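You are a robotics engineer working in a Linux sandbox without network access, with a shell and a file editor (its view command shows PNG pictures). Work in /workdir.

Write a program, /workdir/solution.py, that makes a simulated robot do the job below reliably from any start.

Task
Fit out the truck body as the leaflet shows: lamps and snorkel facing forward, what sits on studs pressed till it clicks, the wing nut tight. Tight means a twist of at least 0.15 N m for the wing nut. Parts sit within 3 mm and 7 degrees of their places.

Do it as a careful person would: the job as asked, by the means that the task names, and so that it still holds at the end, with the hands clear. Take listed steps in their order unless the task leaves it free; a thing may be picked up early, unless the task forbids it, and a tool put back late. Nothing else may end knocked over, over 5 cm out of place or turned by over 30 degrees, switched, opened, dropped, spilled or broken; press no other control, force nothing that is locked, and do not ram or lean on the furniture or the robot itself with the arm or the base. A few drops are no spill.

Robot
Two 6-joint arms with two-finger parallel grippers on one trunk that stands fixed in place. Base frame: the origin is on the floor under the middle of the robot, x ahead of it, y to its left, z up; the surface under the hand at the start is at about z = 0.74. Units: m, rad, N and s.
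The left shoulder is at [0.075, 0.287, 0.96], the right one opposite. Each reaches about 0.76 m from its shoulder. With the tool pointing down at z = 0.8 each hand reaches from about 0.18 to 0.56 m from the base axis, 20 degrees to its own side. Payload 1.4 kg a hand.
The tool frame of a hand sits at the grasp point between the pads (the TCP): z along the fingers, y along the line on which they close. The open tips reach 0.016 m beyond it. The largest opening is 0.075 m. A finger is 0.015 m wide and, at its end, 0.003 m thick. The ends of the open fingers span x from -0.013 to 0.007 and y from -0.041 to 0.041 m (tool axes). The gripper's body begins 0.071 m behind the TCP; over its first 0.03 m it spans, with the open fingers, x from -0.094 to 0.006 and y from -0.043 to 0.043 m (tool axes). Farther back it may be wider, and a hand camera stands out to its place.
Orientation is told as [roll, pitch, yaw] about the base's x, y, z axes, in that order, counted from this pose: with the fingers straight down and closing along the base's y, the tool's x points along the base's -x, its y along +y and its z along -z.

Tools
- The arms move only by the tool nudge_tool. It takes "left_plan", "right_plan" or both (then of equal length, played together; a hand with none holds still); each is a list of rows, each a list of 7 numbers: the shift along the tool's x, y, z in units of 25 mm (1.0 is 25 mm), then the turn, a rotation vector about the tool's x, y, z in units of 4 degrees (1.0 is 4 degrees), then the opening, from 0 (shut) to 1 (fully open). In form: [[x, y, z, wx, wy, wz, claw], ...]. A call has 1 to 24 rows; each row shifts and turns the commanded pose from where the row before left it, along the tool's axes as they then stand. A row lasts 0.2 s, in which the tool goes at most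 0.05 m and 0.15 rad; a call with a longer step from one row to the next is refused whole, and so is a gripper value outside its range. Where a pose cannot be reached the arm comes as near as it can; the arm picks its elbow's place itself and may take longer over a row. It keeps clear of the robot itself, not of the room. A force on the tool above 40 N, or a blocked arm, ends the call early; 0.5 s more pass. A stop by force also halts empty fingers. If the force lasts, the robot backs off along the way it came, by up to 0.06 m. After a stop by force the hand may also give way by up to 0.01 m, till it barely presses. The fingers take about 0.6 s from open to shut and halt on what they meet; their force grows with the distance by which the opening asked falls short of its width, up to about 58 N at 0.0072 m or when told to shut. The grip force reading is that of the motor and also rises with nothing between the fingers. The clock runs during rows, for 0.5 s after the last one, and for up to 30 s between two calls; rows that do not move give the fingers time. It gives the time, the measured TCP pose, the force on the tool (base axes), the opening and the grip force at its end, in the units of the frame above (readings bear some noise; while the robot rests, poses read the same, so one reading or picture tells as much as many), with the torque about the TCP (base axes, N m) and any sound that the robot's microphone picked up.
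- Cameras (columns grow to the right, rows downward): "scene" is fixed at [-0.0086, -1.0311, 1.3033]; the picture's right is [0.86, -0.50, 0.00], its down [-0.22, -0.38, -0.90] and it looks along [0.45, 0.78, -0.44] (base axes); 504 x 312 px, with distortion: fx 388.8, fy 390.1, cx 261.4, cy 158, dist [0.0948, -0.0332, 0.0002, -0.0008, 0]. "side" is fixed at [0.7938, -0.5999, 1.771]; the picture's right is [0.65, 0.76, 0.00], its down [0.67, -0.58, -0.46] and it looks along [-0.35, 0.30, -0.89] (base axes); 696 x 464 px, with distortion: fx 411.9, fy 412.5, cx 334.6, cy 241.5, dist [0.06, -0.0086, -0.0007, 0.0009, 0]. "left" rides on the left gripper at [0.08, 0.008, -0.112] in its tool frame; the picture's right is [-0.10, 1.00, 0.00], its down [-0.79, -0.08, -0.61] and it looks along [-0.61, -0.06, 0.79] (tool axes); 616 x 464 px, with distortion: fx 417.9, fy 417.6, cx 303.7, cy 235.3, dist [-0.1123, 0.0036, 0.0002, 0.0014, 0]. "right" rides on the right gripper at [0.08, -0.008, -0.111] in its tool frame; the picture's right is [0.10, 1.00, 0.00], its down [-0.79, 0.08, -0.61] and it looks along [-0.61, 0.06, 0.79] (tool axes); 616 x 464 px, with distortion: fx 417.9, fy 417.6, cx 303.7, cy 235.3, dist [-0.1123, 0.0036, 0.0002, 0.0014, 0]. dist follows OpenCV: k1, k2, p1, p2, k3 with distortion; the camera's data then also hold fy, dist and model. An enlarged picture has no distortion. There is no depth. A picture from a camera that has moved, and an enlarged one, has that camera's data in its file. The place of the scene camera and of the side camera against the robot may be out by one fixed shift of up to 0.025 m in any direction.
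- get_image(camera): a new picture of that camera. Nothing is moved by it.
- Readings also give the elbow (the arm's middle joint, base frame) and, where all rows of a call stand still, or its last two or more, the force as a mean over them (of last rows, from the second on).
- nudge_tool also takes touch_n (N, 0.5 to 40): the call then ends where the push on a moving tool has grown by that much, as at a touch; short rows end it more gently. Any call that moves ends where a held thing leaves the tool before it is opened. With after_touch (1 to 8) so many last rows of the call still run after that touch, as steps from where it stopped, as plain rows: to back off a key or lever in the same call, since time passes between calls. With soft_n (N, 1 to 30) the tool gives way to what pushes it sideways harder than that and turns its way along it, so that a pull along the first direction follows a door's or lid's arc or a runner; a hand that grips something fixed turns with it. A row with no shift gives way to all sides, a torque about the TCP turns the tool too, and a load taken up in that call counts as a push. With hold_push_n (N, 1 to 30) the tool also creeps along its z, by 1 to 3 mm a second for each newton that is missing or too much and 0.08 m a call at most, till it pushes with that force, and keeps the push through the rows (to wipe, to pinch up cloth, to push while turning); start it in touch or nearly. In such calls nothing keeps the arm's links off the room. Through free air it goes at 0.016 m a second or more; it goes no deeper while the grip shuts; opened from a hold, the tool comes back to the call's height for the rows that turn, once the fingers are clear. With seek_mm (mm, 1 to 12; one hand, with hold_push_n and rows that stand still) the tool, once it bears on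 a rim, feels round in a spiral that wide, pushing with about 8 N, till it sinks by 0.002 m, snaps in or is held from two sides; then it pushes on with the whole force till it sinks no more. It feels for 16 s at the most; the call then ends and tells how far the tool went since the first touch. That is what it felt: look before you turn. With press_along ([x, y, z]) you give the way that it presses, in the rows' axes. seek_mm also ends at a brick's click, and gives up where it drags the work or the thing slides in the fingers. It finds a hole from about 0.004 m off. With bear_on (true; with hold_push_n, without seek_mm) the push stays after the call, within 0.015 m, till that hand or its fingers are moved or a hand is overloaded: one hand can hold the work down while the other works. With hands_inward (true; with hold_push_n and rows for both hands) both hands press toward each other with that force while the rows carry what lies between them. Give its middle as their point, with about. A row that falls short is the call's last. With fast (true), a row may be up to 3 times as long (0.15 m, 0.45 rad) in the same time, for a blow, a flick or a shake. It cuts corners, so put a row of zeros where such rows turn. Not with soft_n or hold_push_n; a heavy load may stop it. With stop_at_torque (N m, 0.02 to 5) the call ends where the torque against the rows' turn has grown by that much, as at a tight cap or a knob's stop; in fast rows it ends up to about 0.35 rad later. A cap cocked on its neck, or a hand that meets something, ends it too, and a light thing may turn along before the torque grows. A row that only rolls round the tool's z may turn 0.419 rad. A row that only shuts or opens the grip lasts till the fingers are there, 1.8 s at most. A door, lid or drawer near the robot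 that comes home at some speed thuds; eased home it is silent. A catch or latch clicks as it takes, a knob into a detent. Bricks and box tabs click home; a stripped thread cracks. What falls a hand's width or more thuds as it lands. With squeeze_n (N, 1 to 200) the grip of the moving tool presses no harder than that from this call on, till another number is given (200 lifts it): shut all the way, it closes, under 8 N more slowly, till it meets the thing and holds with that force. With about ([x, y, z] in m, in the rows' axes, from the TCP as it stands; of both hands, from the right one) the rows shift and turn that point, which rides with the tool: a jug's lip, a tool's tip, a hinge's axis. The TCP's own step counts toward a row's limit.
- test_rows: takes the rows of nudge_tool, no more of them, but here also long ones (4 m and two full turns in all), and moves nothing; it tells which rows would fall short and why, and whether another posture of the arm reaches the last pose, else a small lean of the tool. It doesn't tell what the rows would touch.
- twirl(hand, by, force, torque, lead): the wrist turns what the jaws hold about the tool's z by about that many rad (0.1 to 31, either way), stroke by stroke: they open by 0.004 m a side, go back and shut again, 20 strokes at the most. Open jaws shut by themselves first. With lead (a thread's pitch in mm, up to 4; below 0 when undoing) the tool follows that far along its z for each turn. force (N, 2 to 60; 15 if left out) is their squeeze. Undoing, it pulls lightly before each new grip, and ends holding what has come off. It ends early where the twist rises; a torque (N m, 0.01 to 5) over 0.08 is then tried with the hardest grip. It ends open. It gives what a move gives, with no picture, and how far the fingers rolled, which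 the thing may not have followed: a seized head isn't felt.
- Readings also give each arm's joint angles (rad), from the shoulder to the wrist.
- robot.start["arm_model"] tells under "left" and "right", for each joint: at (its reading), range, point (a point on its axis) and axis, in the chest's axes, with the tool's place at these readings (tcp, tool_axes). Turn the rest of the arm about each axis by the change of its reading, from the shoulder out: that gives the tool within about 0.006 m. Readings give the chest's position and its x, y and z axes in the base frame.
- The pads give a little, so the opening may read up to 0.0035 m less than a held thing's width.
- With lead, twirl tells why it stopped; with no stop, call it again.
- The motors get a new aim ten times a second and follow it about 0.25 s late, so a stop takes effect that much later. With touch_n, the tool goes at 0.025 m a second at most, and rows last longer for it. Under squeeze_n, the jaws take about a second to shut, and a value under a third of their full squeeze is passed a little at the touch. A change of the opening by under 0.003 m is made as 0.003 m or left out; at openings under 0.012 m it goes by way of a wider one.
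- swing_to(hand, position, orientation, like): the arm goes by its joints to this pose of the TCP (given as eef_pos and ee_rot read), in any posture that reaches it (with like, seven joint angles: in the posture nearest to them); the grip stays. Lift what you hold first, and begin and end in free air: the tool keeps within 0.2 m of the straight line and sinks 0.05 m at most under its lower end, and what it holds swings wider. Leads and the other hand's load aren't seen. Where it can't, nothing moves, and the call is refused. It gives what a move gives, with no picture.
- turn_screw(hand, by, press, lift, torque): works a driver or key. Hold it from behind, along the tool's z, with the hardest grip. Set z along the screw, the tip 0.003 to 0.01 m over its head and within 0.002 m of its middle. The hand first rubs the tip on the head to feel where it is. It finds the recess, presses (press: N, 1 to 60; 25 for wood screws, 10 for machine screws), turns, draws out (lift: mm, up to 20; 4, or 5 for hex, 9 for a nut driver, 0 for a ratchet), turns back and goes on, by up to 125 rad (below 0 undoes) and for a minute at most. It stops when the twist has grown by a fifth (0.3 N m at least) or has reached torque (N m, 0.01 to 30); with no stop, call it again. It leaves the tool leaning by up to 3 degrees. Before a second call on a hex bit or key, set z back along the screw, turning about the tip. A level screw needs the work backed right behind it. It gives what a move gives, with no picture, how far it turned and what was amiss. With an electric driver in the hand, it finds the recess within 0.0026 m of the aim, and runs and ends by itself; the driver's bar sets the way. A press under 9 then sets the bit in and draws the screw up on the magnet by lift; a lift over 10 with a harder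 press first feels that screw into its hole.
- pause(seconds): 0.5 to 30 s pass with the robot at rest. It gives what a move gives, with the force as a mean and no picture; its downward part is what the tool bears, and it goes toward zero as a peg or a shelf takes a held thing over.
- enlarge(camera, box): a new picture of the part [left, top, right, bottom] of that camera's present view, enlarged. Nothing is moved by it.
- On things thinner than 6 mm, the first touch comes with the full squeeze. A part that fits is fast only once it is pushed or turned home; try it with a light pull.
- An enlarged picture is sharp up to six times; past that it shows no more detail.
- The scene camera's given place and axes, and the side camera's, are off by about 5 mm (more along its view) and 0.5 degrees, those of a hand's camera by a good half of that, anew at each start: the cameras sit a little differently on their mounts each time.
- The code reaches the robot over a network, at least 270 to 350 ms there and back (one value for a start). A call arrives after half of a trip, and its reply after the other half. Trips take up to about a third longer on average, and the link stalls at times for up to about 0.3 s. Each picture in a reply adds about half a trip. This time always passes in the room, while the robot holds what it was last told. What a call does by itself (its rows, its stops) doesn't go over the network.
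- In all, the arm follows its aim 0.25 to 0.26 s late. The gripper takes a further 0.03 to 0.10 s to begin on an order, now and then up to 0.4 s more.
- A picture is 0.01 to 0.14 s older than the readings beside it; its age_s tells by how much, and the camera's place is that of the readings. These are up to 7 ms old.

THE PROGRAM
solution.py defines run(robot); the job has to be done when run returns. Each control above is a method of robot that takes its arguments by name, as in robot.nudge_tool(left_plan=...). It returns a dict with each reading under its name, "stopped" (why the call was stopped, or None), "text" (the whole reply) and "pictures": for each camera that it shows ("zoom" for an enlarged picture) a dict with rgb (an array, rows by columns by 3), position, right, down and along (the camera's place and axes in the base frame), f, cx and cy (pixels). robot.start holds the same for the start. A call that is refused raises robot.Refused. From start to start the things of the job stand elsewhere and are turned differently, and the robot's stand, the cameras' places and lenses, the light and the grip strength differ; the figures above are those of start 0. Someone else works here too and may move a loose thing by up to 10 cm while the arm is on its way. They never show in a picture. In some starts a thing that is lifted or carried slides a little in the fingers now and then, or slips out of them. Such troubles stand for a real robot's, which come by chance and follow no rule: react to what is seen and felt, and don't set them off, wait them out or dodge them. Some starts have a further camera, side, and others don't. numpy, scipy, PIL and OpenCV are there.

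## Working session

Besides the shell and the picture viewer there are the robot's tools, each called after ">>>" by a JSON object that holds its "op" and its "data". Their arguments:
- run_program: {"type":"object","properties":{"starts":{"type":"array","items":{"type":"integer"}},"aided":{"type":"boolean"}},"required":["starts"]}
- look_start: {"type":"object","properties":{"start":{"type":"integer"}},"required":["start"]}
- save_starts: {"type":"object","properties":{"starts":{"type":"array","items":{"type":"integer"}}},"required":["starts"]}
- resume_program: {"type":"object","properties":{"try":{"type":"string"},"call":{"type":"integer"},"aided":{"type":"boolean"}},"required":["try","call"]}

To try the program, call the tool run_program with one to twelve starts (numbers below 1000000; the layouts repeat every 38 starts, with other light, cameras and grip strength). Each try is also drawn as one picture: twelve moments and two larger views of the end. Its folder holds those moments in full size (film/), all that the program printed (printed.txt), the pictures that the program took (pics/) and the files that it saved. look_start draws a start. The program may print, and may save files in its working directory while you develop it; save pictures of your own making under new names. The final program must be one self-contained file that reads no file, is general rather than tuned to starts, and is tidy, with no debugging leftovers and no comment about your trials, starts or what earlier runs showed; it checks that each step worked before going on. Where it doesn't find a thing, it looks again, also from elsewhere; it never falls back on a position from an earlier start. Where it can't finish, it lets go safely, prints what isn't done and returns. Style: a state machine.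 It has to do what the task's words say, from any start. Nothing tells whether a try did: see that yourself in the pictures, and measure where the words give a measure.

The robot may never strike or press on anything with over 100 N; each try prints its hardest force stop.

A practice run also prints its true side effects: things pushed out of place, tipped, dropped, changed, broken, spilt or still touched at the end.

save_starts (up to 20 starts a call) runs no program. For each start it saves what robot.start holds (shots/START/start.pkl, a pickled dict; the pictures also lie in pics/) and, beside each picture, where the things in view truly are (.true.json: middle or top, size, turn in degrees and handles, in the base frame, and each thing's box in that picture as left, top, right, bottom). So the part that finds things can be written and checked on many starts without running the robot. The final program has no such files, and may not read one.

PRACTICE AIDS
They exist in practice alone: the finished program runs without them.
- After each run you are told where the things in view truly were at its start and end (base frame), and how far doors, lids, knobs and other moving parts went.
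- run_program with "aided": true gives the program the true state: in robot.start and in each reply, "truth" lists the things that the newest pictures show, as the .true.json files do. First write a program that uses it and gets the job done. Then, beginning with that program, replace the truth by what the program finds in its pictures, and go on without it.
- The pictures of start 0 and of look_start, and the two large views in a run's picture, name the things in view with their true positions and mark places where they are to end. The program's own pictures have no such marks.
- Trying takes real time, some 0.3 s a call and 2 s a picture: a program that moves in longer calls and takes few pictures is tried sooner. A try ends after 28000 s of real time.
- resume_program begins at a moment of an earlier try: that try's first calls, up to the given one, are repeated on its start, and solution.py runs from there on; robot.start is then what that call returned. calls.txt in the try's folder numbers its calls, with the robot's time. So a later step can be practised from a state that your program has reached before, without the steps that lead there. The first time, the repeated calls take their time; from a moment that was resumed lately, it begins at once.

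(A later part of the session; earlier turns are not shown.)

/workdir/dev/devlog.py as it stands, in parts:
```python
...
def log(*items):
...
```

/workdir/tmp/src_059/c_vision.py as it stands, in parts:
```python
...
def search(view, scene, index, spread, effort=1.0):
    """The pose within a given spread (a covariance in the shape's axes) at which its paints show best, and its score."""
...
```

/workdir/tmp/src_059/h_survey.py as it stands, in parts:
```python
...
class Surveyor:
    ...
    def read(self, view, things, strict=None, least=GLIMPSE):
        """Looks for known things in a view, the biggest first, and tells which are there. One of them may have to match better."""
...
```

```bash
cd /workdir && cat src/i_plan.py
```

```text
# ---------------------------------------------------------------- choosing hands, grasps and ways round

BACK_OFF = 0.04
GAZE = np.array([-0.61, 0, 0.79])  # of a hand's camera, in the tool's axes
SIGHT = MM * np.linspace((60, 0, -81, 0), (12, 0, -8, 0), 9)  # and its line to what the fingers hold
ARMS_LENGTH = 0.57  # how far from its shoulder a hand works on the table with ease
REGRASP = 1.5  # what it costs to put a thing down and take it anew
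BULKY = {'leaflet': 999, 'rack': 4, 'pallet': 1.5, 'tyre': 1.5, 'bull bar': 1.5}  # and to put some things aside
AWKWARD = {'board': 2, 'snorkel': 0.5, 'cooler': 0.5, 'nut': 0.3}  # how much the hardest steps count in placing the truck
WINGS = Pinch((0, 0, 0), Y, 36, ())  # the fingers' way round the nut's wings
ROUND_THE_NUT = Grasps(Grasp(WINGS, pose(rot_y(tilt * DEG) @ DOWN, 5.5 * MM * Z) @ shift(-0.016 * Z), abs(tilt) / 12) for tilt in (0, 6, -6, 12, -12))


@dataclasses.dataclass
class Move:
    """A thing, as turned by one of its twins, is taken to a place: on its base, or on the table if there is none."""
    thing: Thing
    twin: np.ndarray
    arm: Arm
    grasp: Grasp
    place: np.ndarray
    base: Thing = None
    origin: np.ndarray = None  # where on the table it came from


def lean(tools):
    return np.arccos(np.clip(-tools[..., 2, 2], -1, 1))


def heading_of(place):
    return np.arctan2(place[1, 0], place[0, 0])


def slide(start, end, pitch):
    """Poses about so far apart that lead from one pose on the table to another."""
    step = np.r_[end[:3, 3] - start[:3, 3], vector_of(end[:3, :3] @ start[:3, :3].T)]
    count = 1 + int((norm(step[:3]) + 0.2 * norm(step[3:])) / pitch)
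    return displaced(start, np.arange(1, count + 1)[:, None] / count * step)


def lies_on(thing, pallet):
    return clearance(placed(shift(-0.008 * Z) @ thing.pose, thing.solid.balls), [(pallet.solid, pallet.pose)], 0) < 0.004 and thing.middle[2] > PALLET_Z


def on_post(nut, truck):
    beside, above, tilt = nut.misfit(truck.pose @ seats_of(JOB[-1])[0])
    return nut.parent is truck and beside < 5 * MM and above < 11 * MM and tilt < 15 * DEG


def cheapest(options, costs):
    """The option with the least sum of costs. Each option's costs are worked out one by one, and only as long as it may win."""
    pending = [costs(option) for option in options]
    totals = np.array([next(terms) for terms in pending], float)
    while (term := next(pending[totals.argmin()], None)) is not None:
        totals[totals.argmin()] += term
    return options[totals.argmin()]


def strain(arm, tools, rise, fine, force):
    """What it costs an arm to work at each of some tool poses: infinite where it cannot get there, back off and rise."""
    costs = np.full(len(tools), np.inf)
    rough, margins = backward(arm.hand, tools)
    near = np.flatnonzero(margins > -0.25)
    if len(near):
        at = displaced(tools[near], -arm.errors @ arm.effects(rough[near])[1])
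        postures, margins = backward(arm.hand, np.stack([at, at @ shift(-0.025 * Z), shift(rise * Z) @ at], 1))
        margins = (margins + (0, 0.03, 0.03)).min(1)
        good = (margins > 0.06) & (np.abs(postures - postures[:, :1]).max((1, 2)) < 0.6)
        costs[near] = np.where(good, np.clip(1.3 - margins / 0.2, 0, None), np.inf)
        shy = np.minimum(shyness(at[good]), shyness(at[good] @ shift(-BACK_OFF * Z)) + 0.002)
        costs[near[good]] += np.where(shy > 0, np.clip(1.5 - shy / 0.01, 0, None), np.inf)
        elbow = np.maximum(postures[:, 0, 2] - BEND, 0.1)  # a stretched arm is unsteady
        costs[near] += np.where(elbow > 0.4, (0.62 / elbow) ** 3, np.inf) if fine else (0.35 / elbow) ** 2
        if fine:  # and a wrist far from over the work gives way to a push
            points, axes, _ = chain(arm.hand, postures[:, 0])
            ways = np.cross(axes, at[:, None, :3, 3] - points)
            strongest = LONGEST_LEAD / norm((ways * ways[..., 2:] / STIFFNESS[:, None]).sum(1), axis=1)
            costs[near] += np.clip((np.abs(ways[:, 3:5, 2]).max(1) - 0.13) / 0.04, 0, None) + np.clip((force - strongest) / 4, 0, 2.5)
            costs[near] += np.clip((0.6 + at[:, 2, :3] @ GAZE) / 0.25, 0, 1.2)  # a camera that looks level shows little of the truck
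    return costs + (lean(tools) / ((38 if fine else 70) * DEG)) ** 2


def tightness(spaces, places, obstacles):
    """What it costs to squeeze the hand in between other things."""
    room = clearance(placed(places, spaces), obstacles, TABLE_Z + 0.2 * MM, 0.003)
    return np.where(room > 0.6 * MM, 1 - room / 0.003, np.inf)


class Planner:
    def __init__(self, world):
        self.world, self.arms, self.random = world, list(world.arms.values()), np.random.default_rng(0)
        self.shunned = []   # arms and tool poses at which something went wrong
        self.reserved = []  # solids and poses where nothing may be put down
        self.refused = []   # and those at which that went wrong
        self.stubborn = collections.Counter()  # how often each thing could not be put aside

    def costs(self, grasps, places, obstacles, entry=None, force=0):
        """For each arm, pose and grasp, what it costs to take or leave a thing; with an entry, on studs that high, pushing with a force."""
        tools = (places[:, None] @ grasps.tools).reshape(-1, 4, 4)
        lowest = np.array([(grasps.sweeps @ np.float32([*place[2, :3], -1])).min(1) + place[2, 3] for place in places]).ravel()
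        costs, which = np.full((len(self.arms), len(tools)), np.inf), np.flatnonzero((lean(tools) < 75 * DEG) & (lowest > TABLE_Z))
        for row, arm in zip(costs, self.arms):
            row[which] = strain(arm, tools[which], 0.015 + (entry or 0) * MM, entry is not None, force)
        which = np.flatnonzero(np.isfinite(costs).any(0))
        if len(which):
            costs[:, which] += tightness(grasps.sweeps[which % len(grasps)], places[which // len(grasps)], obstacles)
            costs[:, which] += (entry is None) * (clearance(placed(tools[which], SIGHT), obstacles, 0, 0.005) < 0.004)
        for row, arm in zip(costs, self.arms):
            which = np.flatnonzero(np.isfinite(row))
            if len(which):
                row[which[clearance(link_balls(arm.hand, backward(arm.hand, tools[which])[0]), obstacles[:-1]) < 0.012]] = np.inf
        for arm, tool in self.shunned:
            costs[self.arms.index(arm)] += 1.5 * np.exp(-(((tools - tool) / (0.6, 0.6, 0.6, 0.03)) ** 2).sum((1, 2)))
        lopsided = np.array([grasp.pinch.lopsided and entry is not None for grasp in grasps])
        return costs.reshape(len(self.arms), len(places), len(grasps)) + 3 * REGRASP * lopsided

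    def efforts(self, *task):
        """For each arm and grasp, the least of these costs, and at which pose that is."""
        costs = self.costs(*task)
        return costs.min(1), costs.argmin(1)

    def strokes(self, seat, obstacles):
        """The cost of the easiest stroke that turns the nut on, its arm, the tool's pose at its start, and its angle."""
        places, lengths = seat @ spins(24)[::-1], np.arange(7, 13)
        costs = self.costs(ROUND_THE_NUT, places, obstacles, 0) + ROUND_THE_NUT.costs
        costs = np.array([np.max([np.roll(costs, -k, 1) for k in range(length + 1)], 0) + (12 - length) / 4 for length in lengths])
        length, arm, start, grasp = np.unravel_index(costs.argmin(), costs.shape)
        return costs.min(), self.arms[arm], places[start] @ ROUND_THE_NUT.tools[grasp], lengths[length] * 15 * DEG

    def rough_grasps(self, thing, obstacles):
        """Ways to get hold of a thing from any side, and more of them close to the easiest."""
        hand, up, found = hand_balls(0.02), thing.pose[2, :3], []
        tools = thing.kind.approaches(up)
        for _ in range(4):
            tools = tools[((thing.pose @ tools)[:, 2] @ (hand * (1, 1, 1, 0) + (0, 0, 0, 1)).T - hand[:, 3]).min(1) > max(thing.bottom - 11 * MM, TABLE_Z)]
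            tools = tools[np.max([backward(side, thing.pose @ tools)[1] for side in HANDS], 0) > -0.05]
            tools = tools[shyness(thing.pose @ tools) > -0.012]
            grasps = thing.kind.rough_grasps(tools, up) if len(tools) else []
            if grasps:
                found += zip(self.efforts(grasps, thing.pose[None], obstacles)[0].min(0) + grasps.costs, grasps)
            seeds = [grasp.tool for cost, grasp in sorted(found, key=lambda pair: pair[0])[:25] if np.isfinite(cost)] or tools
            if not len(seeds):
                break
            tools = displaced(self.random.choice(seeds, 1500), self.random.normal(0, np.outer(np.linspace(0.3, 2, 1500), np.repeat((1.5 * MM, 4 * DEG), 3))))
        return Grasps(grasp for cost, grasp in found if np.isfinite(cost))

    def scattered(self, solid, lies, farthest=ARMS_LENGTH, both=False):
        """Poses of a solid all over the table, so far from a shoulder at most, or from both."""
        axes, low, high = self.world.table()
        spots = carry(axes, np.c_[self.random.uniform(low, high, (12000, 2)), np.zeros(12000)])
        reach = np.sort(from_shoulders(spots))
        spots = spots[(reach[:, 0] > 0.17) & (reach[:, int(both)] < farthest)]
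        return resting(solid, turns(2, self.random.uniform(0, 2 * np.pi, len(spots))) @ np.array(lies)[self.random.integers(len(lies), size=len(spots))], spots)

    def around(self, solid, places):
        """Poses of a solid on the table that are close to some others."""
        places = np.array(places)[self.random.integers(len(places), size=400)]
        spots = places[:, :3, :3] @ solid.middle + places[:, :3, 3] + self.random.normal(0, 0.035, (len(places), 3))
        return resting(solid, turns(2, self.random.normal(0, 0.3, len(places))) @ places[:, :3, :3], spots)

    def free(self, kind, places, obstacles, count):
        """So many of some poses at which a kind of thing lies free on the table, each with what it costs if narrow, near the edge or unsteady."""
        found = []
        for some in np.array_split(places, 1 + len(places) // 400):
            balls = placed(some, kind.solid.balls[:60])
            room, brink = clearance(balls, obstacles + self.reserved + self.refused, 0, 0.035), self.world.inland(balls[..., :3]).min(1) + 0.3 * kind.solid.radius
            good = (brink > 0.025) & (room > 0.014)
            found += zip(some[good], (1 - room / 0.035 + (4 - brink / 0.016).clip(0) + 8 * bool(kind.rolls) * (some[:, 2, 2] < 0.5))[good])
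            if len(found) >= count:
                break
        return found[:count]

    def route(self, things, final, direct=True):
        """The first move of the easiest way for one of some like things to a goal that costs each arm and grasp so much.

        The move has no place if it goes straight there."""
        kind, holding = things[0].kind, things[0].kind.grasps.costs
        takings, twins = map(np.array, zip(*[self.efforts(kind.grasps, thing.pose @ kind.twins, self.world.obstacles(thing), None if thing.parent is None else kind.entry)
                                             for thing in things]))
        leavings, places, further = [final], [None], np.zeros(1)
        totals = (takings + holding + final)[None] + (0 if direct else np.inf)
        obstacles, lies = self.world.obstacles(*things[:len(things) == 1]), kind.leavings
        for turn in range(10):
            if totals.min() < (REGRASP + final.min() + 1 if turn % 3 or turn < 6 else np.inf) or not np.isfinite(final.min() + (turn > 1 and takings.min())):
                break
            best = [places[k] for k in np.argsort(totals.min((1, 2, 3))[1:])[:5] + 1 if np.isfinite(totals[k].min())]
            lies = lies + [settled(kind, thing.pose)[:3, :3] for thing in things] * (turn == 5)
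            tries = self.around(kind.solid, best) if best and turn % 3 else self.scattered(kind.solid, lies, ARMS_LENGTH + 0.012 * turn, direct and turn % 2)
            for place, narrow in self.free(kind, tries, obstacles, 30 if best and turn else 60):
                leavings.append(self.efforts(kind.grasps, place[None], obstacles + self.reserved[-1:])[0] + narrow / 4)
                places.append(place)
            stack = np.array(leavings)
            hops = [((leaving + holding)[np.isfinite(leaving)] + stack[:, np.isfinite(leaving)]).min(1, initial=np.inf) for leaving in leavings]
            further = dijkstra(np.array(hops) + REGRASP, indices=0)
            totals = takings + holding + (stack + further[:, None, None])[:, None]
            totals[0] += 0 if direct else np.inf
        where, which, arm, grasp = np.unravel_index(totals.argmin(), totals.shape)
        log('PLAN', things[0].name, 'direct', totals[0].min(), 'best', totals.min(), 'further', further[where], 'take', takings.min(), 'final', final.min(), len(places))  # dev
        if np.isfinite(totals.min()):
            return Move(things[which], kind.twins[twins[which, arm, grasp]], self.arms[arm], kind.grasps[grasp], places[where])
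        stuck = [thing for thing, taking in zip(things, takings) if not np.isfinite(taking + np.array(leavings)[1:]).any()]
        if not stuck or not np.isfinite(final.min()):
            raise Trouble(f'no way to move the {things[0].name} was found')
        return self.rescue(stuck[self.random.integers(len(stuck))], holding + (np.array(leavings) + further[:, None, None]).min(0).clip(None, 12))

    def rescue(self, thing, onward):
        """A move that takes a thing, by any hold, to just over where it can be taken properly, by a grasp that costs little from there on."""
        obstacles = self.world.obstacles(thing)
        grasps = Grasps(self.rough_grasps(thing, obstacles) + thing.kind.grasps)
        taking = self.efforts(grasps, thing.pose[None], obstacles)[0] + grasps.costs
        if not np.isfinite(taking.min()):
            raise Trouble(f'no hold on the {thing.name} was found')
        best = taking.min(0).argsort()[:24]
        grasps, least, move = Grasps([grasps[k] for k in best]), np.inf, None
        tries = self.scattered(thing.solid, [settled(thing.kind, thing.pose)[:3, :3]], ARMS_LENGTH + 0.03)
        rise = shift(0.012 * Z)  # the fingertips may meet the table before the thing does
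        for count, (place, narrow) in enumerate(self.free(thing.kind, tries, obstacles, 600)):
            costs = taking[:, best] + self.efforts(grasps, rise @ place[None], obstacles + [(solid, rise @ at) for solid, at in obstacles])[0] + narrow
            if costs.min() < least:
                costs += (self.efforts(thing.kind.grasps, place @ thing.kind.twins, obstacles + self.reserved[-1:])[0] + onward).min() - onward.min()
            if costs.min() < least:
                least, (arm, grasp) = costs.min(), np.unravel_index(costs.argmin(), costs.shape)
                move = Move(thing, np.eye(4), self.arms[arm], grasps[grasp], place)
            if move and count > 150:
                break
        log('PLAN rescue', thing.name, taking.min(), least)  # dev
        if not move:
            raise Trouble(f'no free place for the {thing.name} was found')
        return move

    def bring(self, things, goals, base=None):
        """The next move that takes one of some like things to one of some poses on a base, or on the table."""
        kind, riders = things[0].kind, [thing for thing in things if thing.parent is not None or base is None]
        final, goal = self.efforts(kind.grasps, goals if base is None else base.pose @ goals, self.world.obstacles(*riders), base and kind.entry, kind.push)
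        move = self.route(riders or things, final)
        if move.place is None:
            move.place, move.base = goals[goal[self.arms.index(move.arm), kind.grasps.index(move.grasp)]], base
        return move

    def homeward(self, thing):
        """The next move that takes a thing back to about where it stood."""
        steps = np.array(list(itertools.product((0, -0.02, 0.02), (0, -0.02, 0.02), [0], [0], [0], (0, -0.33, 0.33))))
        places = displaced(thing.home, steps[np.abs(steps).sum(1).argsort()])
        room = clearance(placed(places, thing.solid.balls), self.world.obstacles(thing), 0, 0.01)
        return self.bring([thing], (places[room > room.max() - 0.003][:, None] @ thing.kind.twins).reshape(-1, 4, 4))

    def aside(self, thing, berth):
        """A move that takes a thing off the reserved part of the table, to where it is handy later on."""
        steps = [step for step in JOB if step.name == thing.name]
        ends = berth @ seats_on_truck(steps[0]) if steps else thing.home[None]
        around = [(KINDS['truck'].solid, berth)] * len(steps[:1]) + [STAND]
        return self.route([thing], self.efforts(thing.kind.grasps, ends, around, thing.kind.entry)[0].clip(None, 3), False)

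    # -------- the truck's place

    def lane(self, truck, berth):
        """The space that the truck crosses on its way to a pose."""
        return [(KINDS['berth'].solid, place) for place in slide(truck.pose, berth, 0.03)]

    def in_lane(self, truck, berth):
        """The loose things that the truck would come close to: what lies on another first, then the biggest."""
        lane, loose = self.lane(truck, berth), [thing for thing in self.world.things if thing.parent is None and thing is not truck]
        found = [thing for thing in loose if clearance(placed(thing.pose, thing.solid.balls), lane, 0) < (0.002 if thing.name == 'leaflet' else 0.012)]
        above = [thing for thing in loose if any(one.name == 'pallet' and lies_on(thing, one) for one in found)]
        return above + sorted([thing for thing in found if thing not in above], key=lambda thing: -thing.solid.radius)

    def load(self, truck, place):
        """The truck and what is on it, were it at another pose."""
        return [(thing.solid, place @ inv(truck.pose) @ thing.pose) for thing in self.world.things if thing.rides_on(truck)]

    def eases(self, truck):
        """For each loose part, a function that tells what it costs to take it beside some solids in the truck's stead."""
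        def ease(thing, rough, solids):
            obstacles = solids + self.world.obstacles(thing, truck)
            least = self.efforts(thing.kind.grasps, thing.pose @ thing.kind.twins, obstacles)[0].min()
            if np.isfinite(least) or not rough():
                return least
            return REGRASP + (self.efforts(rough(), thing.pose[None], obstacles)[0] + rough().costs).min()
        return {thing: functools.partial(ease, thing, functools.cache(functools.partial(self.rough_grasps, thing, self.world.obstacles(thing, truck))))
                for thing in self.world.things if thing.parent is None and any(step.name == thing.name for step in JOB)}

    def reach(self, step, place, urgency):
        """What a step costs with the truck at a pose; more for an arm to which the parts must be passed."""
        kind, obstacles = KINDS[step.name], built(place, JOB[:JOB.index(step)]) + [STAND]
        if step.name == 'nut':
            return self.strokes(place @ seats_of(step)[0], obstacles)[0]
        loose = np.reshape([thing.middle for thing in self.world.named(step.name) if thing.parent is None], (-1, 3))
        passing = REGRASP * urgency ** 2 * (from_shoulders(loose) > ARMS_LENGTH).any(0)
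        return (self.efforts(kind.grasps, place @ seats_on_truck(step), obstacles, kind.entry, kind.push)[0].min(1) + passing).min()

    def berth(self, truck, steps, urgency):
        """A pose for the truck, and the things to be moved first since they are in its way or would be hemmed in there.

        The pose frees parts that cannot be taken now, or else suits the next of some steps and the hardest ones."""
        def costs(place):
            yield -REGRASP if place is here else 3 * gap(here, place)[0] + \
                sum(BULKY.get(thing.name, 0.5) + 3 * self.stubborn[thing] ** 2 for thing in self.in_lane(truck, place))
            yield from (weight * min(self.reach(step, place, urgency if step is steps[0] else 1), 8) for step, weight in weights.items() if weight)
            yield from (weight * min(eases[thing](self.load(truck, place)), 60) for thing, weight in wedged.items() if weight)
        here, heading, eases = truck.pose, heading_of(truck.pose), self.eases(truck)
        weights = {step: AWKWARD.get(step.name, 0) for step in steps}
        weights[steps[0]] = urgency * max(weights[steps[0]], 1)
        now = {thing: ease(self.load(truck, here)) for thing, ease in eases.items()}
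        wedged = {thing: (urgency - 1) * (thing.name == steps[0].name) if np.isfinite(now[thing]) else 1 for thing in eases}
        turned = rot_z(np.sign(heading) * np.clip(abs(heading), 85 * DEG, 95 * DEG))
        berth = cheapest([here] + [pose(turned, (x, y, TABLE_Z)) for x in np.arange(0.38, 0.49, 0.02) for y in np.arange(-0.24, 0.25, 0.04)], costs)
        berth = berth if apart(here, berth, 0.02, 6 * DEG) else here
        blockers = [] if berth is here else self.in_lane(truck, berth)
        hemmed = [thing for thing, ease in eases.items() if thing not in blockers and self.stubborn[thing] < 2 and
                  ease(self.load(truck, berth) if thing.name == 'rack' else built(berth, JOB)) > now[thing] + 2 * REGRASP]
        return berth, blockers + hemmed

    def tow(self, truck, berth):
        """A move that slides the truck to a pose, or as far toward it as one hold allows."""
        grasps, places = truck.kind.grasps, np.array(slide(truck.pose, berth, 0.03))
        costs = [self.efforts(grasps, place[None], self.load(truck, place) + [STAND])[0] for place in places]
        costs = np.maximum.accumulate(np.maximum(costs, self.efforts(grasps, truck.pose[None], self.world.obstacles())[0]))
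        hand = hand_balls(0.02)
        room = clearance(placed(truck.pose @ grasps.tools, hand[hand[:, 2] < -0.012]), self.load(truck, truck.pose), 0, 0.012)
        levers = np.cross(grasps.tools[:, :3, 3], unit((inv(truck.pose) @ berth)[:3, 3]))[:, 2]
        costs += grasps.costs + (lean(grasps.tools) / (30 * DEG)) ** 4 + (0.012 - room) / 0.004 + (levers / 0.15) ** 4
        costs[:-1] += 3 + np.arange(len(places) - 1)[::-1, None, None] / 10
        log('PLAN tow', costs.min((1, 2)))  # dev
        if not np.isfinite(costs.min()):
            raise Trouble('no hold on the truck was found')
        far, arm, grasp = np.unravel_index(costs.argmin(), costs.shape)
        return Move(truck, np.eye(4), self.arms[arm], grasps[grasp], places[far])

    def way_out(self, move):
        """A place on the table for what a hand holds, as it now lies in the fingers."""
        thing, grasps = move.thing, Grasps([Grasp(move.grasp.pinch, inv(move.thing.local))])
        obstacles = self.world.obstacles(thing)
        free = self.free(thing.kind, self.scattered(thing.solid, thing.kind.leavings), obstacles, 200)
        costs = np.array([narrow + self.efforts(grasps, place[None], obstacles)[0][self.arms.index(move.arm), 0] for place, narrow in free])
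        if np.isfinite(costs.min(initial=np.inf)):
            return free[costs.argmin()][0]
        if move.origin is None:
            raise Trouble(f'no free place for the {thing.name} was found')
        return move.origin

    def poke(self, thing):
        """The arm, and its tool's pose on a thing, with which to press it home."""
        pokes = thing.kind.pokes
        costs = self.efforts(pokes, thing.pose[None], self.world.obstacles(), 0, thing.kind.push + 4)[0] + lean(pokes.tools) / (25 * DEG)
        if not np.isfinite(costs.min()):
            raise Trouble(f'the {thing.name} cannot be pressed')
        arm, which = np.unravel_index(costs.argmin(), costs.shape)
        return self.arms[arm], pokes.tools[which]
```

```bash
cd /workdir && grep -H "TROUBLE.*\(slipped\|not in the fingers\|does not sit\)" runs/0[3-5]*/log.txt | cut -c6-140; ls runs | wc -l; python - <<'E'
import re,glob,collections
import numpy as np
d=collections.defaultdict(list)
for f in glob.glob('runs/05[4-9]*/log.txt'):
    L=open(f).read().split('\n')
    for i,l in enumerate(L):
        m=re.search(r'identify .*\] (\w+(?: \w+)?) q (\S+) l (\S+) shown (\S+) room (\S+)',l)
        if m and i+1<len(L) and re.search(r'see \w+ '+m[1]+' ',L[i+1]) and L[i+1].split()[0]==l.split()[0]:
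            d[m[1]].append((float(m[2]),float(m[3])))
for k,v in d.items():
    v=np.array(v); print(k,len(v),'q',np.sort(v[:,0])[:6],np.median(v[:,0]),'l',np.sort(v[:,1])[:6],np.median(v[:,1]))
E
```

```text
032_start2/log.txt: 602.1 TROUBLE fit the lamp is not in the fingers as it should be
054_start15/log.txt: 836.7 TROUBLE check the rack does not sit in its place
054_start3/log.txt:1730.5 TROUBLE check the rack does not sit in its place
055_start60/log.txt:3378.1 TROUBLE check the nut does not sit in its place
056_start54/log.txt:2816.3 TROUBLE check the water can does not sit in its place
058_start75/log.txt:2400.0 TROUBLE check the fuel can does not sit in its place
059_start81/log.txt:2503.6 TROUBLE fit the fuel can is not in the fingers as it should be
059_start83/log.txt: 893.7 TROUBLE check the rack does not sit in its place
121
truck 54 q [0.47 0.54 0.59 0.61 0.61 0.62] 0.68 l [0.48 0.91 1.07 1.16 1.18 1.21] 1.61
board 105 q [0.6  0.63 0.66 0.69 0.7  0.71] 0.81 l [1.69 1.79 1.82 1.83 1.84 1.85] 2.1
water can 50 q [0.69 0.75 0.76 0.76 0.77 0.78] 0.84 l [1.59 1.69 1.72 1.75 1.76 1.76] 1.975
cooler 54 q [0.71 0.78 0.78 0.79 0.79 0.79] 0.86 l [0.77 0.81 0.94 0.96 0.97 0.99] 1.2149999999999999
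lamp 201 q [0.59 0.6  0.62 0.64 0.74 0.76] 0.83 l [1.51 1.57 1.64 1.65 1.68 1.7 ] 1.99
nut 55 q [0.75 0.76 0.77 0.79 0.79 0.8 ] 0.83 l [1.28 1.7  1.95 1.97 2.   2.02] 2.13
fuel can 49 q [0.75 0.75 0.76 0.76 0.77 0.77] 0.81 l [1.5  1.55 1.57 1.57 1.57 1.57] 1.92
extinguisher 47 q [0.64 0.65 0.65 0.66 0.66 0.67] 0.72 l [0.79 0.8  0.84 0.84 0.84 0.88] 1.12
tyre 50 q [0.73 0.74 0.74 0.74 0.74 0.75] 0.76 l [0.88 1.07 1.19 1.22 1.24 1.27] 1.39
snorkel 52 q [0.58 0.59 0.74 0.78 0.79 0.79] 0.85 l [1.58 1.71 1.72 1.74 1.75 1.77] 2.01
case 49 q [0.74 0.75 0.75 0.76 0.77 0.77] 0.82 l [1.   1.27 1.38 1.41 1.48 1.6 ] 1.92
winch 50 q [0.58 0.69 0.7  0.71 0.72 0.72] 0.78 l [0.55 0.7  0.88 0.98 1.01 1.02] 1.22
rack 52 q [0.6  0.63 0.68 0.72 0.72 0.72] 0.8 l [0.67 1.74 1.81 1.87 1.88 1.89] 2.065
bull bar 51 q [0.58 0.59 0.6  0.6  0.6  0.61] 0.69 l [0.17 0.21 0.24 0.24 0.25 0.25] 0.35
```

```bash
cd /workdir && grep -H -B2 "TROUBLE.*was stopped" runs/05[4-9]*/log.txt | grep -v "^--" | grep -v " see \| -> \| grid" | cut -c6-200 | head -70; sed -n 1,60p src/g_motion.py
```

```text
055_start44/log.txt-1898.1 FIT winch left lean 14.71 q [0.21 0.53 1.86 0.70 1.32 -1.29]
055_start44/log.txt-1910.1   !! nudge_tool stopped in row 23 (left hand): the held thing left the tool; the commanded pose is now the measured one ['heard: thud', 'stopped in row 23 (left hand): 
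055_start44/log.txt:1910.1 TROUBLE fit the left arm was stopped
055_start53/log.txt- 844.0 FIT rack left lean 3.58 q [-0.02 0.55 1.31 1.28 1.59 -1.69]
055_start53/log.txt- 848.3   !! nudge_tool stopped in row 9 (left hand): the held thing left the tool; the commanded pose is now the measured one ['stopped in row 9 (left hand): the held thing le
055_start53/log.txt: 848.3 TROUBLE fit the left arm was stopped
055_start53/log.txt-2078.0 PUT bull bar [0.34 -0.13 0.74] lean 52.78
055_start53/log.txt-2081.8   !! nudge_tool stopped in row 6 (right hand): the held thing left the tool; the commanded pose is now the measured one ['stopped in row 6 (right hand): the held thing 
055_start53/log.txt:2081.8 TROUBLE put_down the right arm was stopped
055_start53/log.txt-2174.0 PUT bull bar [0.41 -0.12 0.74] lean 39.79
055_start53/log.txt-2197.2   !! nudge_tool stopped in row 8 (right hand): the held thing left the tool; the commanded pose is now the measured one ['heard: thud, thud', 'stopped in row 8 (right h
055_start53/log.txt:2197.2 TROUBLE put_down the right arm was stopped
055_start55/log.txt- 838.8 FIT rack left lean 0.47 q [-0.01 0.16 1.88 1.12 1.62 -1.58]
055_start55/log.txt- 844.1   !! nudge_tool stopped in row 13 (left hand): the held thing left the tool; the commanded pose is now the measured one ['stopped in row 13 (left hand): the held thing 
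055_start55/log.txt: 844.1 TROUBLE fit the left arm was stopped
055_start55/log.txt-4140.8   shut 30.70 of 31.60 56.80 [-0.01 0.36 0.53 -0.43 -0.34 -0.16]
055_start55/log.txt-4142.4   !! nudge_tool stopped in row 5 (right hand): the held thing left the tool; the commanded pose is now the measured one ['stopped in row 5 (right hand): the held thing 
055_start55/log.txt:4142.4 TROUBLE fetch the right arm was stopped
055_start60/log.txt-3430.5 PUT nut [0.42 0.33 0.74] lean 1.88
055_start60/log.txt-3440.1   !! nudge_tool stopped in row 19 (left hand): the force on the tool passed its limit at 40 N (the readings are from after the stop); the commanded pose is now the meas
055_start60/log.txt:3440.1 TROUBLE recover the left arm was stopped
055_start60/log.txt-4171.3   tow [-1.12 0.45 0 0 0 0.33] [-2.17 1.90 0 0 0 -1.34] [-12.20 11.40 0.90] TRUE [-1.0, 0.6, -0.0] c [0.523, -0.138, 0.818] yaw -92.0 tilt 0 z [0.74, 0.896]
055_start60/log.txt-4175.0   !! nudge_tool stopped in row 5 (left hand): the arm was blocked; the commanded pose is now the measured one ['stopped in row 5 (left hand): the arm was blocked; the c
055_start60/log.txt:4175.0 TROUBLE tow the left arm was stopped
056_start51/log.txt-1130.0 PUT board [0.35 -0.68 0.74] lean 23.03
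056_start51/log.txt-1144.4   !! nudge_tool stopped in row 1 (right hand): the held thing left the tool; the commanded pose is now the measured one ['heard: thud', 'stopped in row 1 (right hand): 
056_start51/log.txt:1144.4 TROUBLE put_down the right arm was stopped
056_start63/log.txt-3693.4   tow [-2.53 0.24 0 0 0 -0.30] [-2.31 -0.96 0 0 0 0.69] [-12.50 12.10 -0.40] TRUE [17.5, 4.5, -0.9] c [0.614, -0.123, 0.818] yaw -88.0 tilt 0 z [0.74, 0.896]
056_start63/log.txt-3697.3   !! nudge_tool stopped in row 5 (left hand): the arm was blocked; the commanded pose is now the measured one ['stopped in row 5 (left hand): the arm was blocked; the c
056_start63/log.txt:3697.3 TROUBLE tow the left arm was stopped
057_start110/log.txt-3589.1   tow [79.72 0.46 0 0 0 -20.96] [25 -24.64 0 0 0 -6.88] [-19.80 1 0.30] TRUE [1.1, 2.9, -0.4] c [0.568, 0.043, 0.818] yaw 109.0 tilt 0 z [0.74, 0.896]
057_start110/log.txt-3592.6   !! nudge_tool stopped in row 5 (right hand): the arm was blocked; the commanded pose is now the measured one ['stopped in row 5 (right hand): the arm was blocked; th
057_start110/log.txt:3592.6 TROUBLE tow the right arm was stopped
057_start110/log.txt-3614.4   shut 4.90 of 5.00 54.10 [0.32 4.43 1.53 -0.73 0.02 -0.06]
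057_start110/log.txt-3616.9   !! nudge_tool stopped in row 5 (right hand): the arm was blocked; the commanded pose is now the measured one ['stopped in row 5 (right hand): the arm was blocked; th
057_start110/log.txt:3616.9 TROUBLE tow the right arm was stopped
057_start110/log.txt-3634.5   shut 4.90 of 5.00 53.70 [-0.72 0.37 0.13 -0.64 -0.31 -0.85]
057_start110/log.txt-3636.8   !! nudge_tool stopped in row 5 (right hand): the arm was blocked; the commanded pose is now the measured one ['stopped in row 5 (right hand): the arm was blocked; th
057_start110/log.txt:3636.8 TROUBLE tow the right arm was stopped
057_start110/log.txt-3703.2   shut 4.90 of 5.00 54.20 [-0.42 1.22 -1.45 -0.52 -0.53 -1.34]
057_start110/log.txt-3705.5   !! nudge_tool stopped in row 5 (right hand): the arm was blocked; the commanded pose is now the measured one ['stopped in row 5 (right hand): the arm was blocked; th
057_start110/log.txt:3705.5 TROUBLE tow the right arm was stopped
057_start110/log.txt-3727.2   shut 4.90 of 5.00 53.80 [-0.37 2.91 -1.14 -0.16 0.16 -1.42]
057_start110/log.txt-3729.5   !! nudge_tool stopped in row 5 (right hand): the arm was blocked; the commanded pose is now the measured one ['stopped in row 5 (right hand): the arm was blocked; th
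057_start110/log.txt:3729.5 TROUBLE tow the right arm was stopped
057_start110/log.txt-3750.4   shut 4.90 of 5.00 53.70 [0.79 0.22 -0.21 -1.03 0.08 -1.19]
057_start110/log.txt-3752.8   !! nudge_tool stopped in row 5 (right hand): the arm was blocked; the commanded pose is now the measured one ['stopped in row 5 (right hand): the arm was blocked; th
057_start110/log.txt:3752.8 TROUBLE tow the right arm was stopped
057_start110/log.txt-3772.8   shut 4.90 of 5.00 54.10 [-0.38 1.69 0.52 -1.18 -0.15 -0.73]
057_start110/log.txt-3775.2   !! nudge_tool stopped in row 5 (right hand): the arm was blocked; the commanded pose is now the measured one ['stopped in row 5 (right hand): the arm was blocked; th
057_start110/log.txt:3775.2 TROUBLE tow the right arm was stopped
057_start110/log.txt-3797.9   shut 4.90 of 5.00 53.90 [0.36 0.72 0.95 -1.03 -0.11 -1.19]
057_start110/log.txt-3800.2   !! nudge_tool stopped in row 5 (right hand): the arm was blocked; the commanded pose is now the measured one ['stopped in row 5 (right hand): the arm was blocked; th
057_start110/log.txt:3800.2 TROUBLE tow the right arm was stopped
057_start110/log.txt-3818.8   shut 4.90 of 5.00 54.30 [-0.05 0.71 1.61 -0.74 0.34 -1.06]
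057_start110/log.txt-3821.1   !! nudge_tool stopped in row 5 (right hand): the arm was blocked; the commanded pose is now the measured one ['stopped in row 5 (right hand): the arm was blocked; th
057_start110/log.txt:3821.1 TROUBLE tow the right arm was stopped
057_start62/log.txt-1016.5   tow [-0.11 1.18 0 0 0 0.20] [-2.51 -7.00 0 0 0 -3.17] [9.60 5.40 0.40] TRUE [5.1, 2.3, 0.7] c [0.405, -0.239, 0.818] yaw -91.0 tilt 0 z [0.74, 0.896]
057_start62/log.txt-1019.9   !! nudge_tool stopped in row 5 (right hand): the arm was blocked; the commanded pose is now the measured one ['stopped in row 5 (right hand): the arm was blocked; the
057_start62/log.txt:1019.9 TROUBLE tow the right arm was stopped
057_start87/log.txt- 597.2   tow [-0.06 1.21 0 0 0 -0.03] [-5.43 -11.78 0 0 0 -6.44] [7.30 8.70 -0.30] TRUE [-2.7, -3.0, 1.2] c [0.418, -0.244, 0.818] yaw -86.0 tilt 0 z [0.74, 0.896]
057_start87/log.txt- 600.6   !! nudge_tool stopped in row 5 (right hand): the arm was blocked; the commanded pose is now the measured one ['stopped in row 5 (right hand): the arm was blocked; the
057_start87/log.txt: 600.6 TROUBLE tow the right arm was stopped
058_start103/log.txt-2374.6 PUT winch [0.54 -0.22 0.74] lean 43.19
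058_start103/log.txt-2379.3   !! nudge_tool stopped in row 8 (right hand): the held thing left the tool; the commanded pose is now the measured one ['heard: thud', 'stopped in row 8 (right hand):
058_start103/log.txt:2379.3 TROUBLE put_down the right arm was stopped
058_start71/log.txt-3907.5   tow [4.73 4.69 0 0 0 -1.97] [6.12 6.29 0 0 0 -2.68] [-13.90 -5.70 0.90] TRUE [0.3, 0.3, 1.3] c [0.452, -0.147, 0.818] yaw 97.0 tilt 0 z [0.74, 0.896]
058_start71/log.txt-3911.1   !! nudge_tool stopped in row 5 (right hand): the arm was blocked; the commanded pose is now the measured one ['stopped in row 5 (right hand): the arm was blocked; the
058_start71/log.txt:3911.1 TROUBLE tow the right arm was stopped
058_start73/log.txt- 787.4   tow [-0.89 4.06 0 0 0 0.81] [-4.16 -4.78 0 0 0 -5.40] [5.70 8.80 0.50] TRUE [-5.3, -3.5, -1.4] c [0.376, -0.167, 0.818] yaw -91.0 tilt 0 z [0.74, 0.896]


# ---------------------------------------------------------------- moving the soft arms

LEVERS = np.array([0.45, 0.45, 0.4, 0.24, 0.17, 0.08])  # about how far each joint is from the fingertips
SCATTER = spread_of(0.55, 0.1)  # of what the tool makes of a command
SUBSETS = np.array(list(itertools.product((0, 1), repeat=6)))[1:]


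class Trouble(Exception):
    """A step did not go as planned."""


class Astray(Trouble):
    def __init__(self, thing):
        super().__init__(f'the {thing.name} is not where it was')
        self.thing = thing


def yardstick(tool, points, weights=np.eye(3), tilt=0.012):
    """Rows that turn a small step of the tool into the weighted lengths by which it misses at some points."""
    rotation = tool[:3, :3]
    rows = [weights @ np.c_[rotation, -skew(point - tool[:3, 3]) @ rotation] / np.sqrt(len(points)) for point in points]
    return np.vstack(rows + [np.c_[np.zeros((3, 3)), tilt * rotation]])


def eased(rows):
    """Shares of a way that starts and ends gently, for a way that would take so many rows at an even pace."""
    count = 2 + int(1.3 * rows)
    return (1 - np.cos(np.pi * np.arange(1, count + 1) / count))[:, None] / 2


def wound(tool, point, angle):
    """A pose turned clockwise about the upright line through a point."""
    return poses(turns(2, -angle), point) @ shift(-point) @ tool


class Driver:
    """Carries out motions, keeping the world up to date."""

    def __init__(self, robot, world):
        self.robot, self.world, self.reply, self.clicks = robot, world, robot.start, 0
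        self.random = np.random.default_rng(0)

    def call(self, control, **arguments):
        try:
            self.reply = getattr(self.robot, control)(**arguments)
        except self.robot.Refused as refusal:
            raise Trouble(f'{control} was refused: {refusal}')
        self.world.note(self.reply)
        self.clicks += sum(line.count('snap') + line.count('click') for line in self.reply['text'].splitlines() if line.startswith('heard'))
        trace(self, control, arguments)  # dev
        return self.reply

    def picture(self, camera, around=None, radius=0.0):
        """A view from a camera, enlarged about a point if one is given; None if that point is not in its picture."""
        if around is None:
            view = camera.view(self.robot.get_image(camera=camera.name)['pictures'][camera.name])
        else:
            point = carry(inv(camera.pose), around)
```

```bash
cd /workdir && cat build.py; ls dev src; cat dev/ed.py; sed -n 60,135p src/g_motion.py
```

```text
"""python build.py [harness.py] [checkpoint.z]: dev build;  python build.py final : stripped build"""
import sys,glob,base64
text=''.join(open(f).read() for f in sorted(glob.glob('/workdir/src/*.py')))
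if sys.argv[1:]==['final']: text=''.join(l for l in text.splitlines(True) if not l.rstrip().endswith('# dev'))
else:
    text+=open('/workdir/dev/devlog.py').read()+''.join('\n\n'+open('/workdir/dev/'+f).read() for f in sys.argv[1:] if f.endswith('.py'))
    text+=''.join('\nRESUME = %r\n'%base64.b64encode(open(f,'rb').read()) for f in sys.argv[1:] if f.endswith('.z'))
    text+=''.join('\n'+f+'\n' for f in sys.argv[1:] if '=' in f)
compile(text,'solution.py','exec');open('/workdir/solution.py','w').write(text);print(len(text.splitlines()),'lines')
dev:
ba.py
chk.py
data.py
devlog.py
dry.py
e10.py
e11.py
e12.py
e13.py
e14.py
e20.py
e21.py
e5.py
e6.py
e7.py
e8.py
e9.py
ed.py
errfit.py
exp1.py
exp2.py
exp3.py
exp4.py
fixedcal.py
g.sh
h_close.py
h_drag.py
h_group.py
h_nut.py
h_self.py
h_self2.py
h_strip.py
init0.py
k0.py
lay.py
lib.py
mk_fingers.py
mk_layouts.py
near.py
prof.py
reach.py
run_ba.py
sh.py
show.py
survey.py
survey2.py
survey3.py
survey4.py
t1.py
t10.py
t11.py
t12.py
t13.py
t14.py
t15.py
t16.py
t17.py
t18.py
t19.py
t2.py
t20.py
t21.py
t22.py
t23.py
t3.py
t4.py
t5.py
t6.py
t7.py
t8.py
t9.py
top.py
tri.py
tt.py
util.py

src:
a_geometry.py
b_shapes.py
c_vision.py
d_arm.py
e_parts.py
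f_world.py
g_motion.py
h_survey.py
i_plan.py
j_hands.py
k_job.py
def sub(f,a,b,n=1):
    import glob
    f=glob.glob('/workdir/src/'+f+'*')[0] if len(f)==1 else f
    s=open(f).read(); assert s.count(a)>=1,(f,a); open(f,'w').write(s.replace(a,b) if n==0 else s.replace(a,b,n))
            point = carry(inv(camera.pose), around)
            centre = camera.pixels(point)
            if point[2] < 0.03 or (centre < 0).any() or (centre > camera.size).any():
                return None
            half = camera.size / 2 * np.clip(2 * radius * camera.lens['f'] / point[2] / camera.size[1], 1 / 6, 1)
            centre = centre.clip(half, camera.size - half)
            box = [float(value) for value in (*(centre - half), *(centre + half))]
            view = camera.view(self.robot.enlarge(camera=camera.name, box=box)['pictures']['zoom'])
        self.world.expose(view)
        return view

    def anchor(self, arm):
        """Gives the arm a known aim again, since the scatter of its rows adds up. Only in free air."""
        arm.aim, arm.adrift = arm.q + arm.leads(arm.q, 0), False
        tool = forward(arm.hand, arm.aim)
        self.call('swing_to', hand=arm.hand, position=tool[:3, 3].tolist(), like=list(self.reply[arm.hand + '_joint angles']),
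                  orientation=Rotation.from_matrix(tool[:3, :3] @ DOWN).as_euler('xyz').tolist())

    def play(self, arm, aims, **options):
        """Sends the joints' aims as rows, one for every 0.2 s. False if the arm was stopped on the way."""
        rows = []
        for aim in aims:
            whole = step_of(inv(forward(arm.hand, arm.aim)) @ forward(arm.hand, aim))
            between = forward(arm.hand, np.linspace(arm.aim, aim, 2 + int(max(norm(whole[:3]) / 0.04, norm(whole[3:]) / 0.12))))
            rows += [np.r_[step_of(inv(a) @ b) / np.repeat((0.025, 4 * DEG), 3), arm.opening / OPEN] for a, b in zip(between, between[1:])]
            arm.aim = aim
        for first in range(0, len(rows), 24):
            if self.call('nudge_tool', **{arm.hand + '_plan': np.array(rows[first:first + 24]).tolist()}, **options)['stopped']:
                arm.aim, arm.adrift = arm.q, True
                return False
        return True

    def bear(self, arm, aims):
        if not self.play(arm, aims):
            raise Trouble(f'the {arm.hand} arm was stopped')

    def grip(self, arm, opening):
        if min(opening, OPEN) != arm.opening:
            arm.opening = min(opening, OPEN)
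            self.play(arm, [arm.aim] * (2 + int(abs(opening - arm.width) / 0.025)))

    def move(self, arm, postures, free=True):
        """Goes through closely spaced postures, and ends with an aim at which the joints are at ease."""
        (aims, ways), end = arm.aims(postures), postures[-1]
        self.bear(arm, aims + [aims[-1], aims[-1], end + arm.leads(end, 0)])
        if free and gap(arm.read, forward(arm.hand, end))[0] > 0.012:
            log('  adrift', (end - arm.q) / MM)  # dev
            arm.adrift = True
        elif free:
            arm.learn(end, ways)

    def wind(self, arm, tool, point, angle, push=0.0, **options):
        """Winds the tool on from a pose about a point, pushing down there. False if it is stopped."""
        postures = arm.posture(wound(tool, point, angle * eased(abs(angle) / 0.15)[:, 0]))[0]
        points, axes, _ = chain(arm.hand, postures)
        aims = np.array(arm.aims(postures)[0]) - push * np.cross(axes, point - points)[..., 2] / STIFFNESS
        return self.play(arm, [*aims, aims[-1]], **options)

    def follow(self, arm, postures, pace=0.025):
        """Goes through postures, halting at each."""
        path = [arm.q]
        for q in postures:
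            step = q - path[-1]
            path += list(path[-1] + eased(np.abs(step * np.maximum(LEVERS, 0.2)).max() / pace) * step * (np.abs(step) > 0.002))
        self.move(arm, path[1:])

    def glide(self, arm, *tools, pace=0.012, free=True):
        """Takes the tool along straight lines through some poses."""
        path, at = [arm.q], arm.pose
        for tool in tools:
            step = np.r_[tool[:3, 3] - at[:3, 3], vector_of(tool[:3, :3] @ at[:3, :3].T)]
            postures, margins = arm.posture(displaced(at, eased(max(norm(step[:3]), 0.2 * norm(step[3:])) / pace) * step))
            if margins[-1] < -0.03 and free:
                raise Trouble(f'the {arm.hand} arm cannot reach that far')
            postures = postures[:max(1, (margins > (-0.03 if free else min(slack(arm.q), 0) - 0.01)).sum())]
            postures = postures.clip(LOWEST, highest(postures))
```

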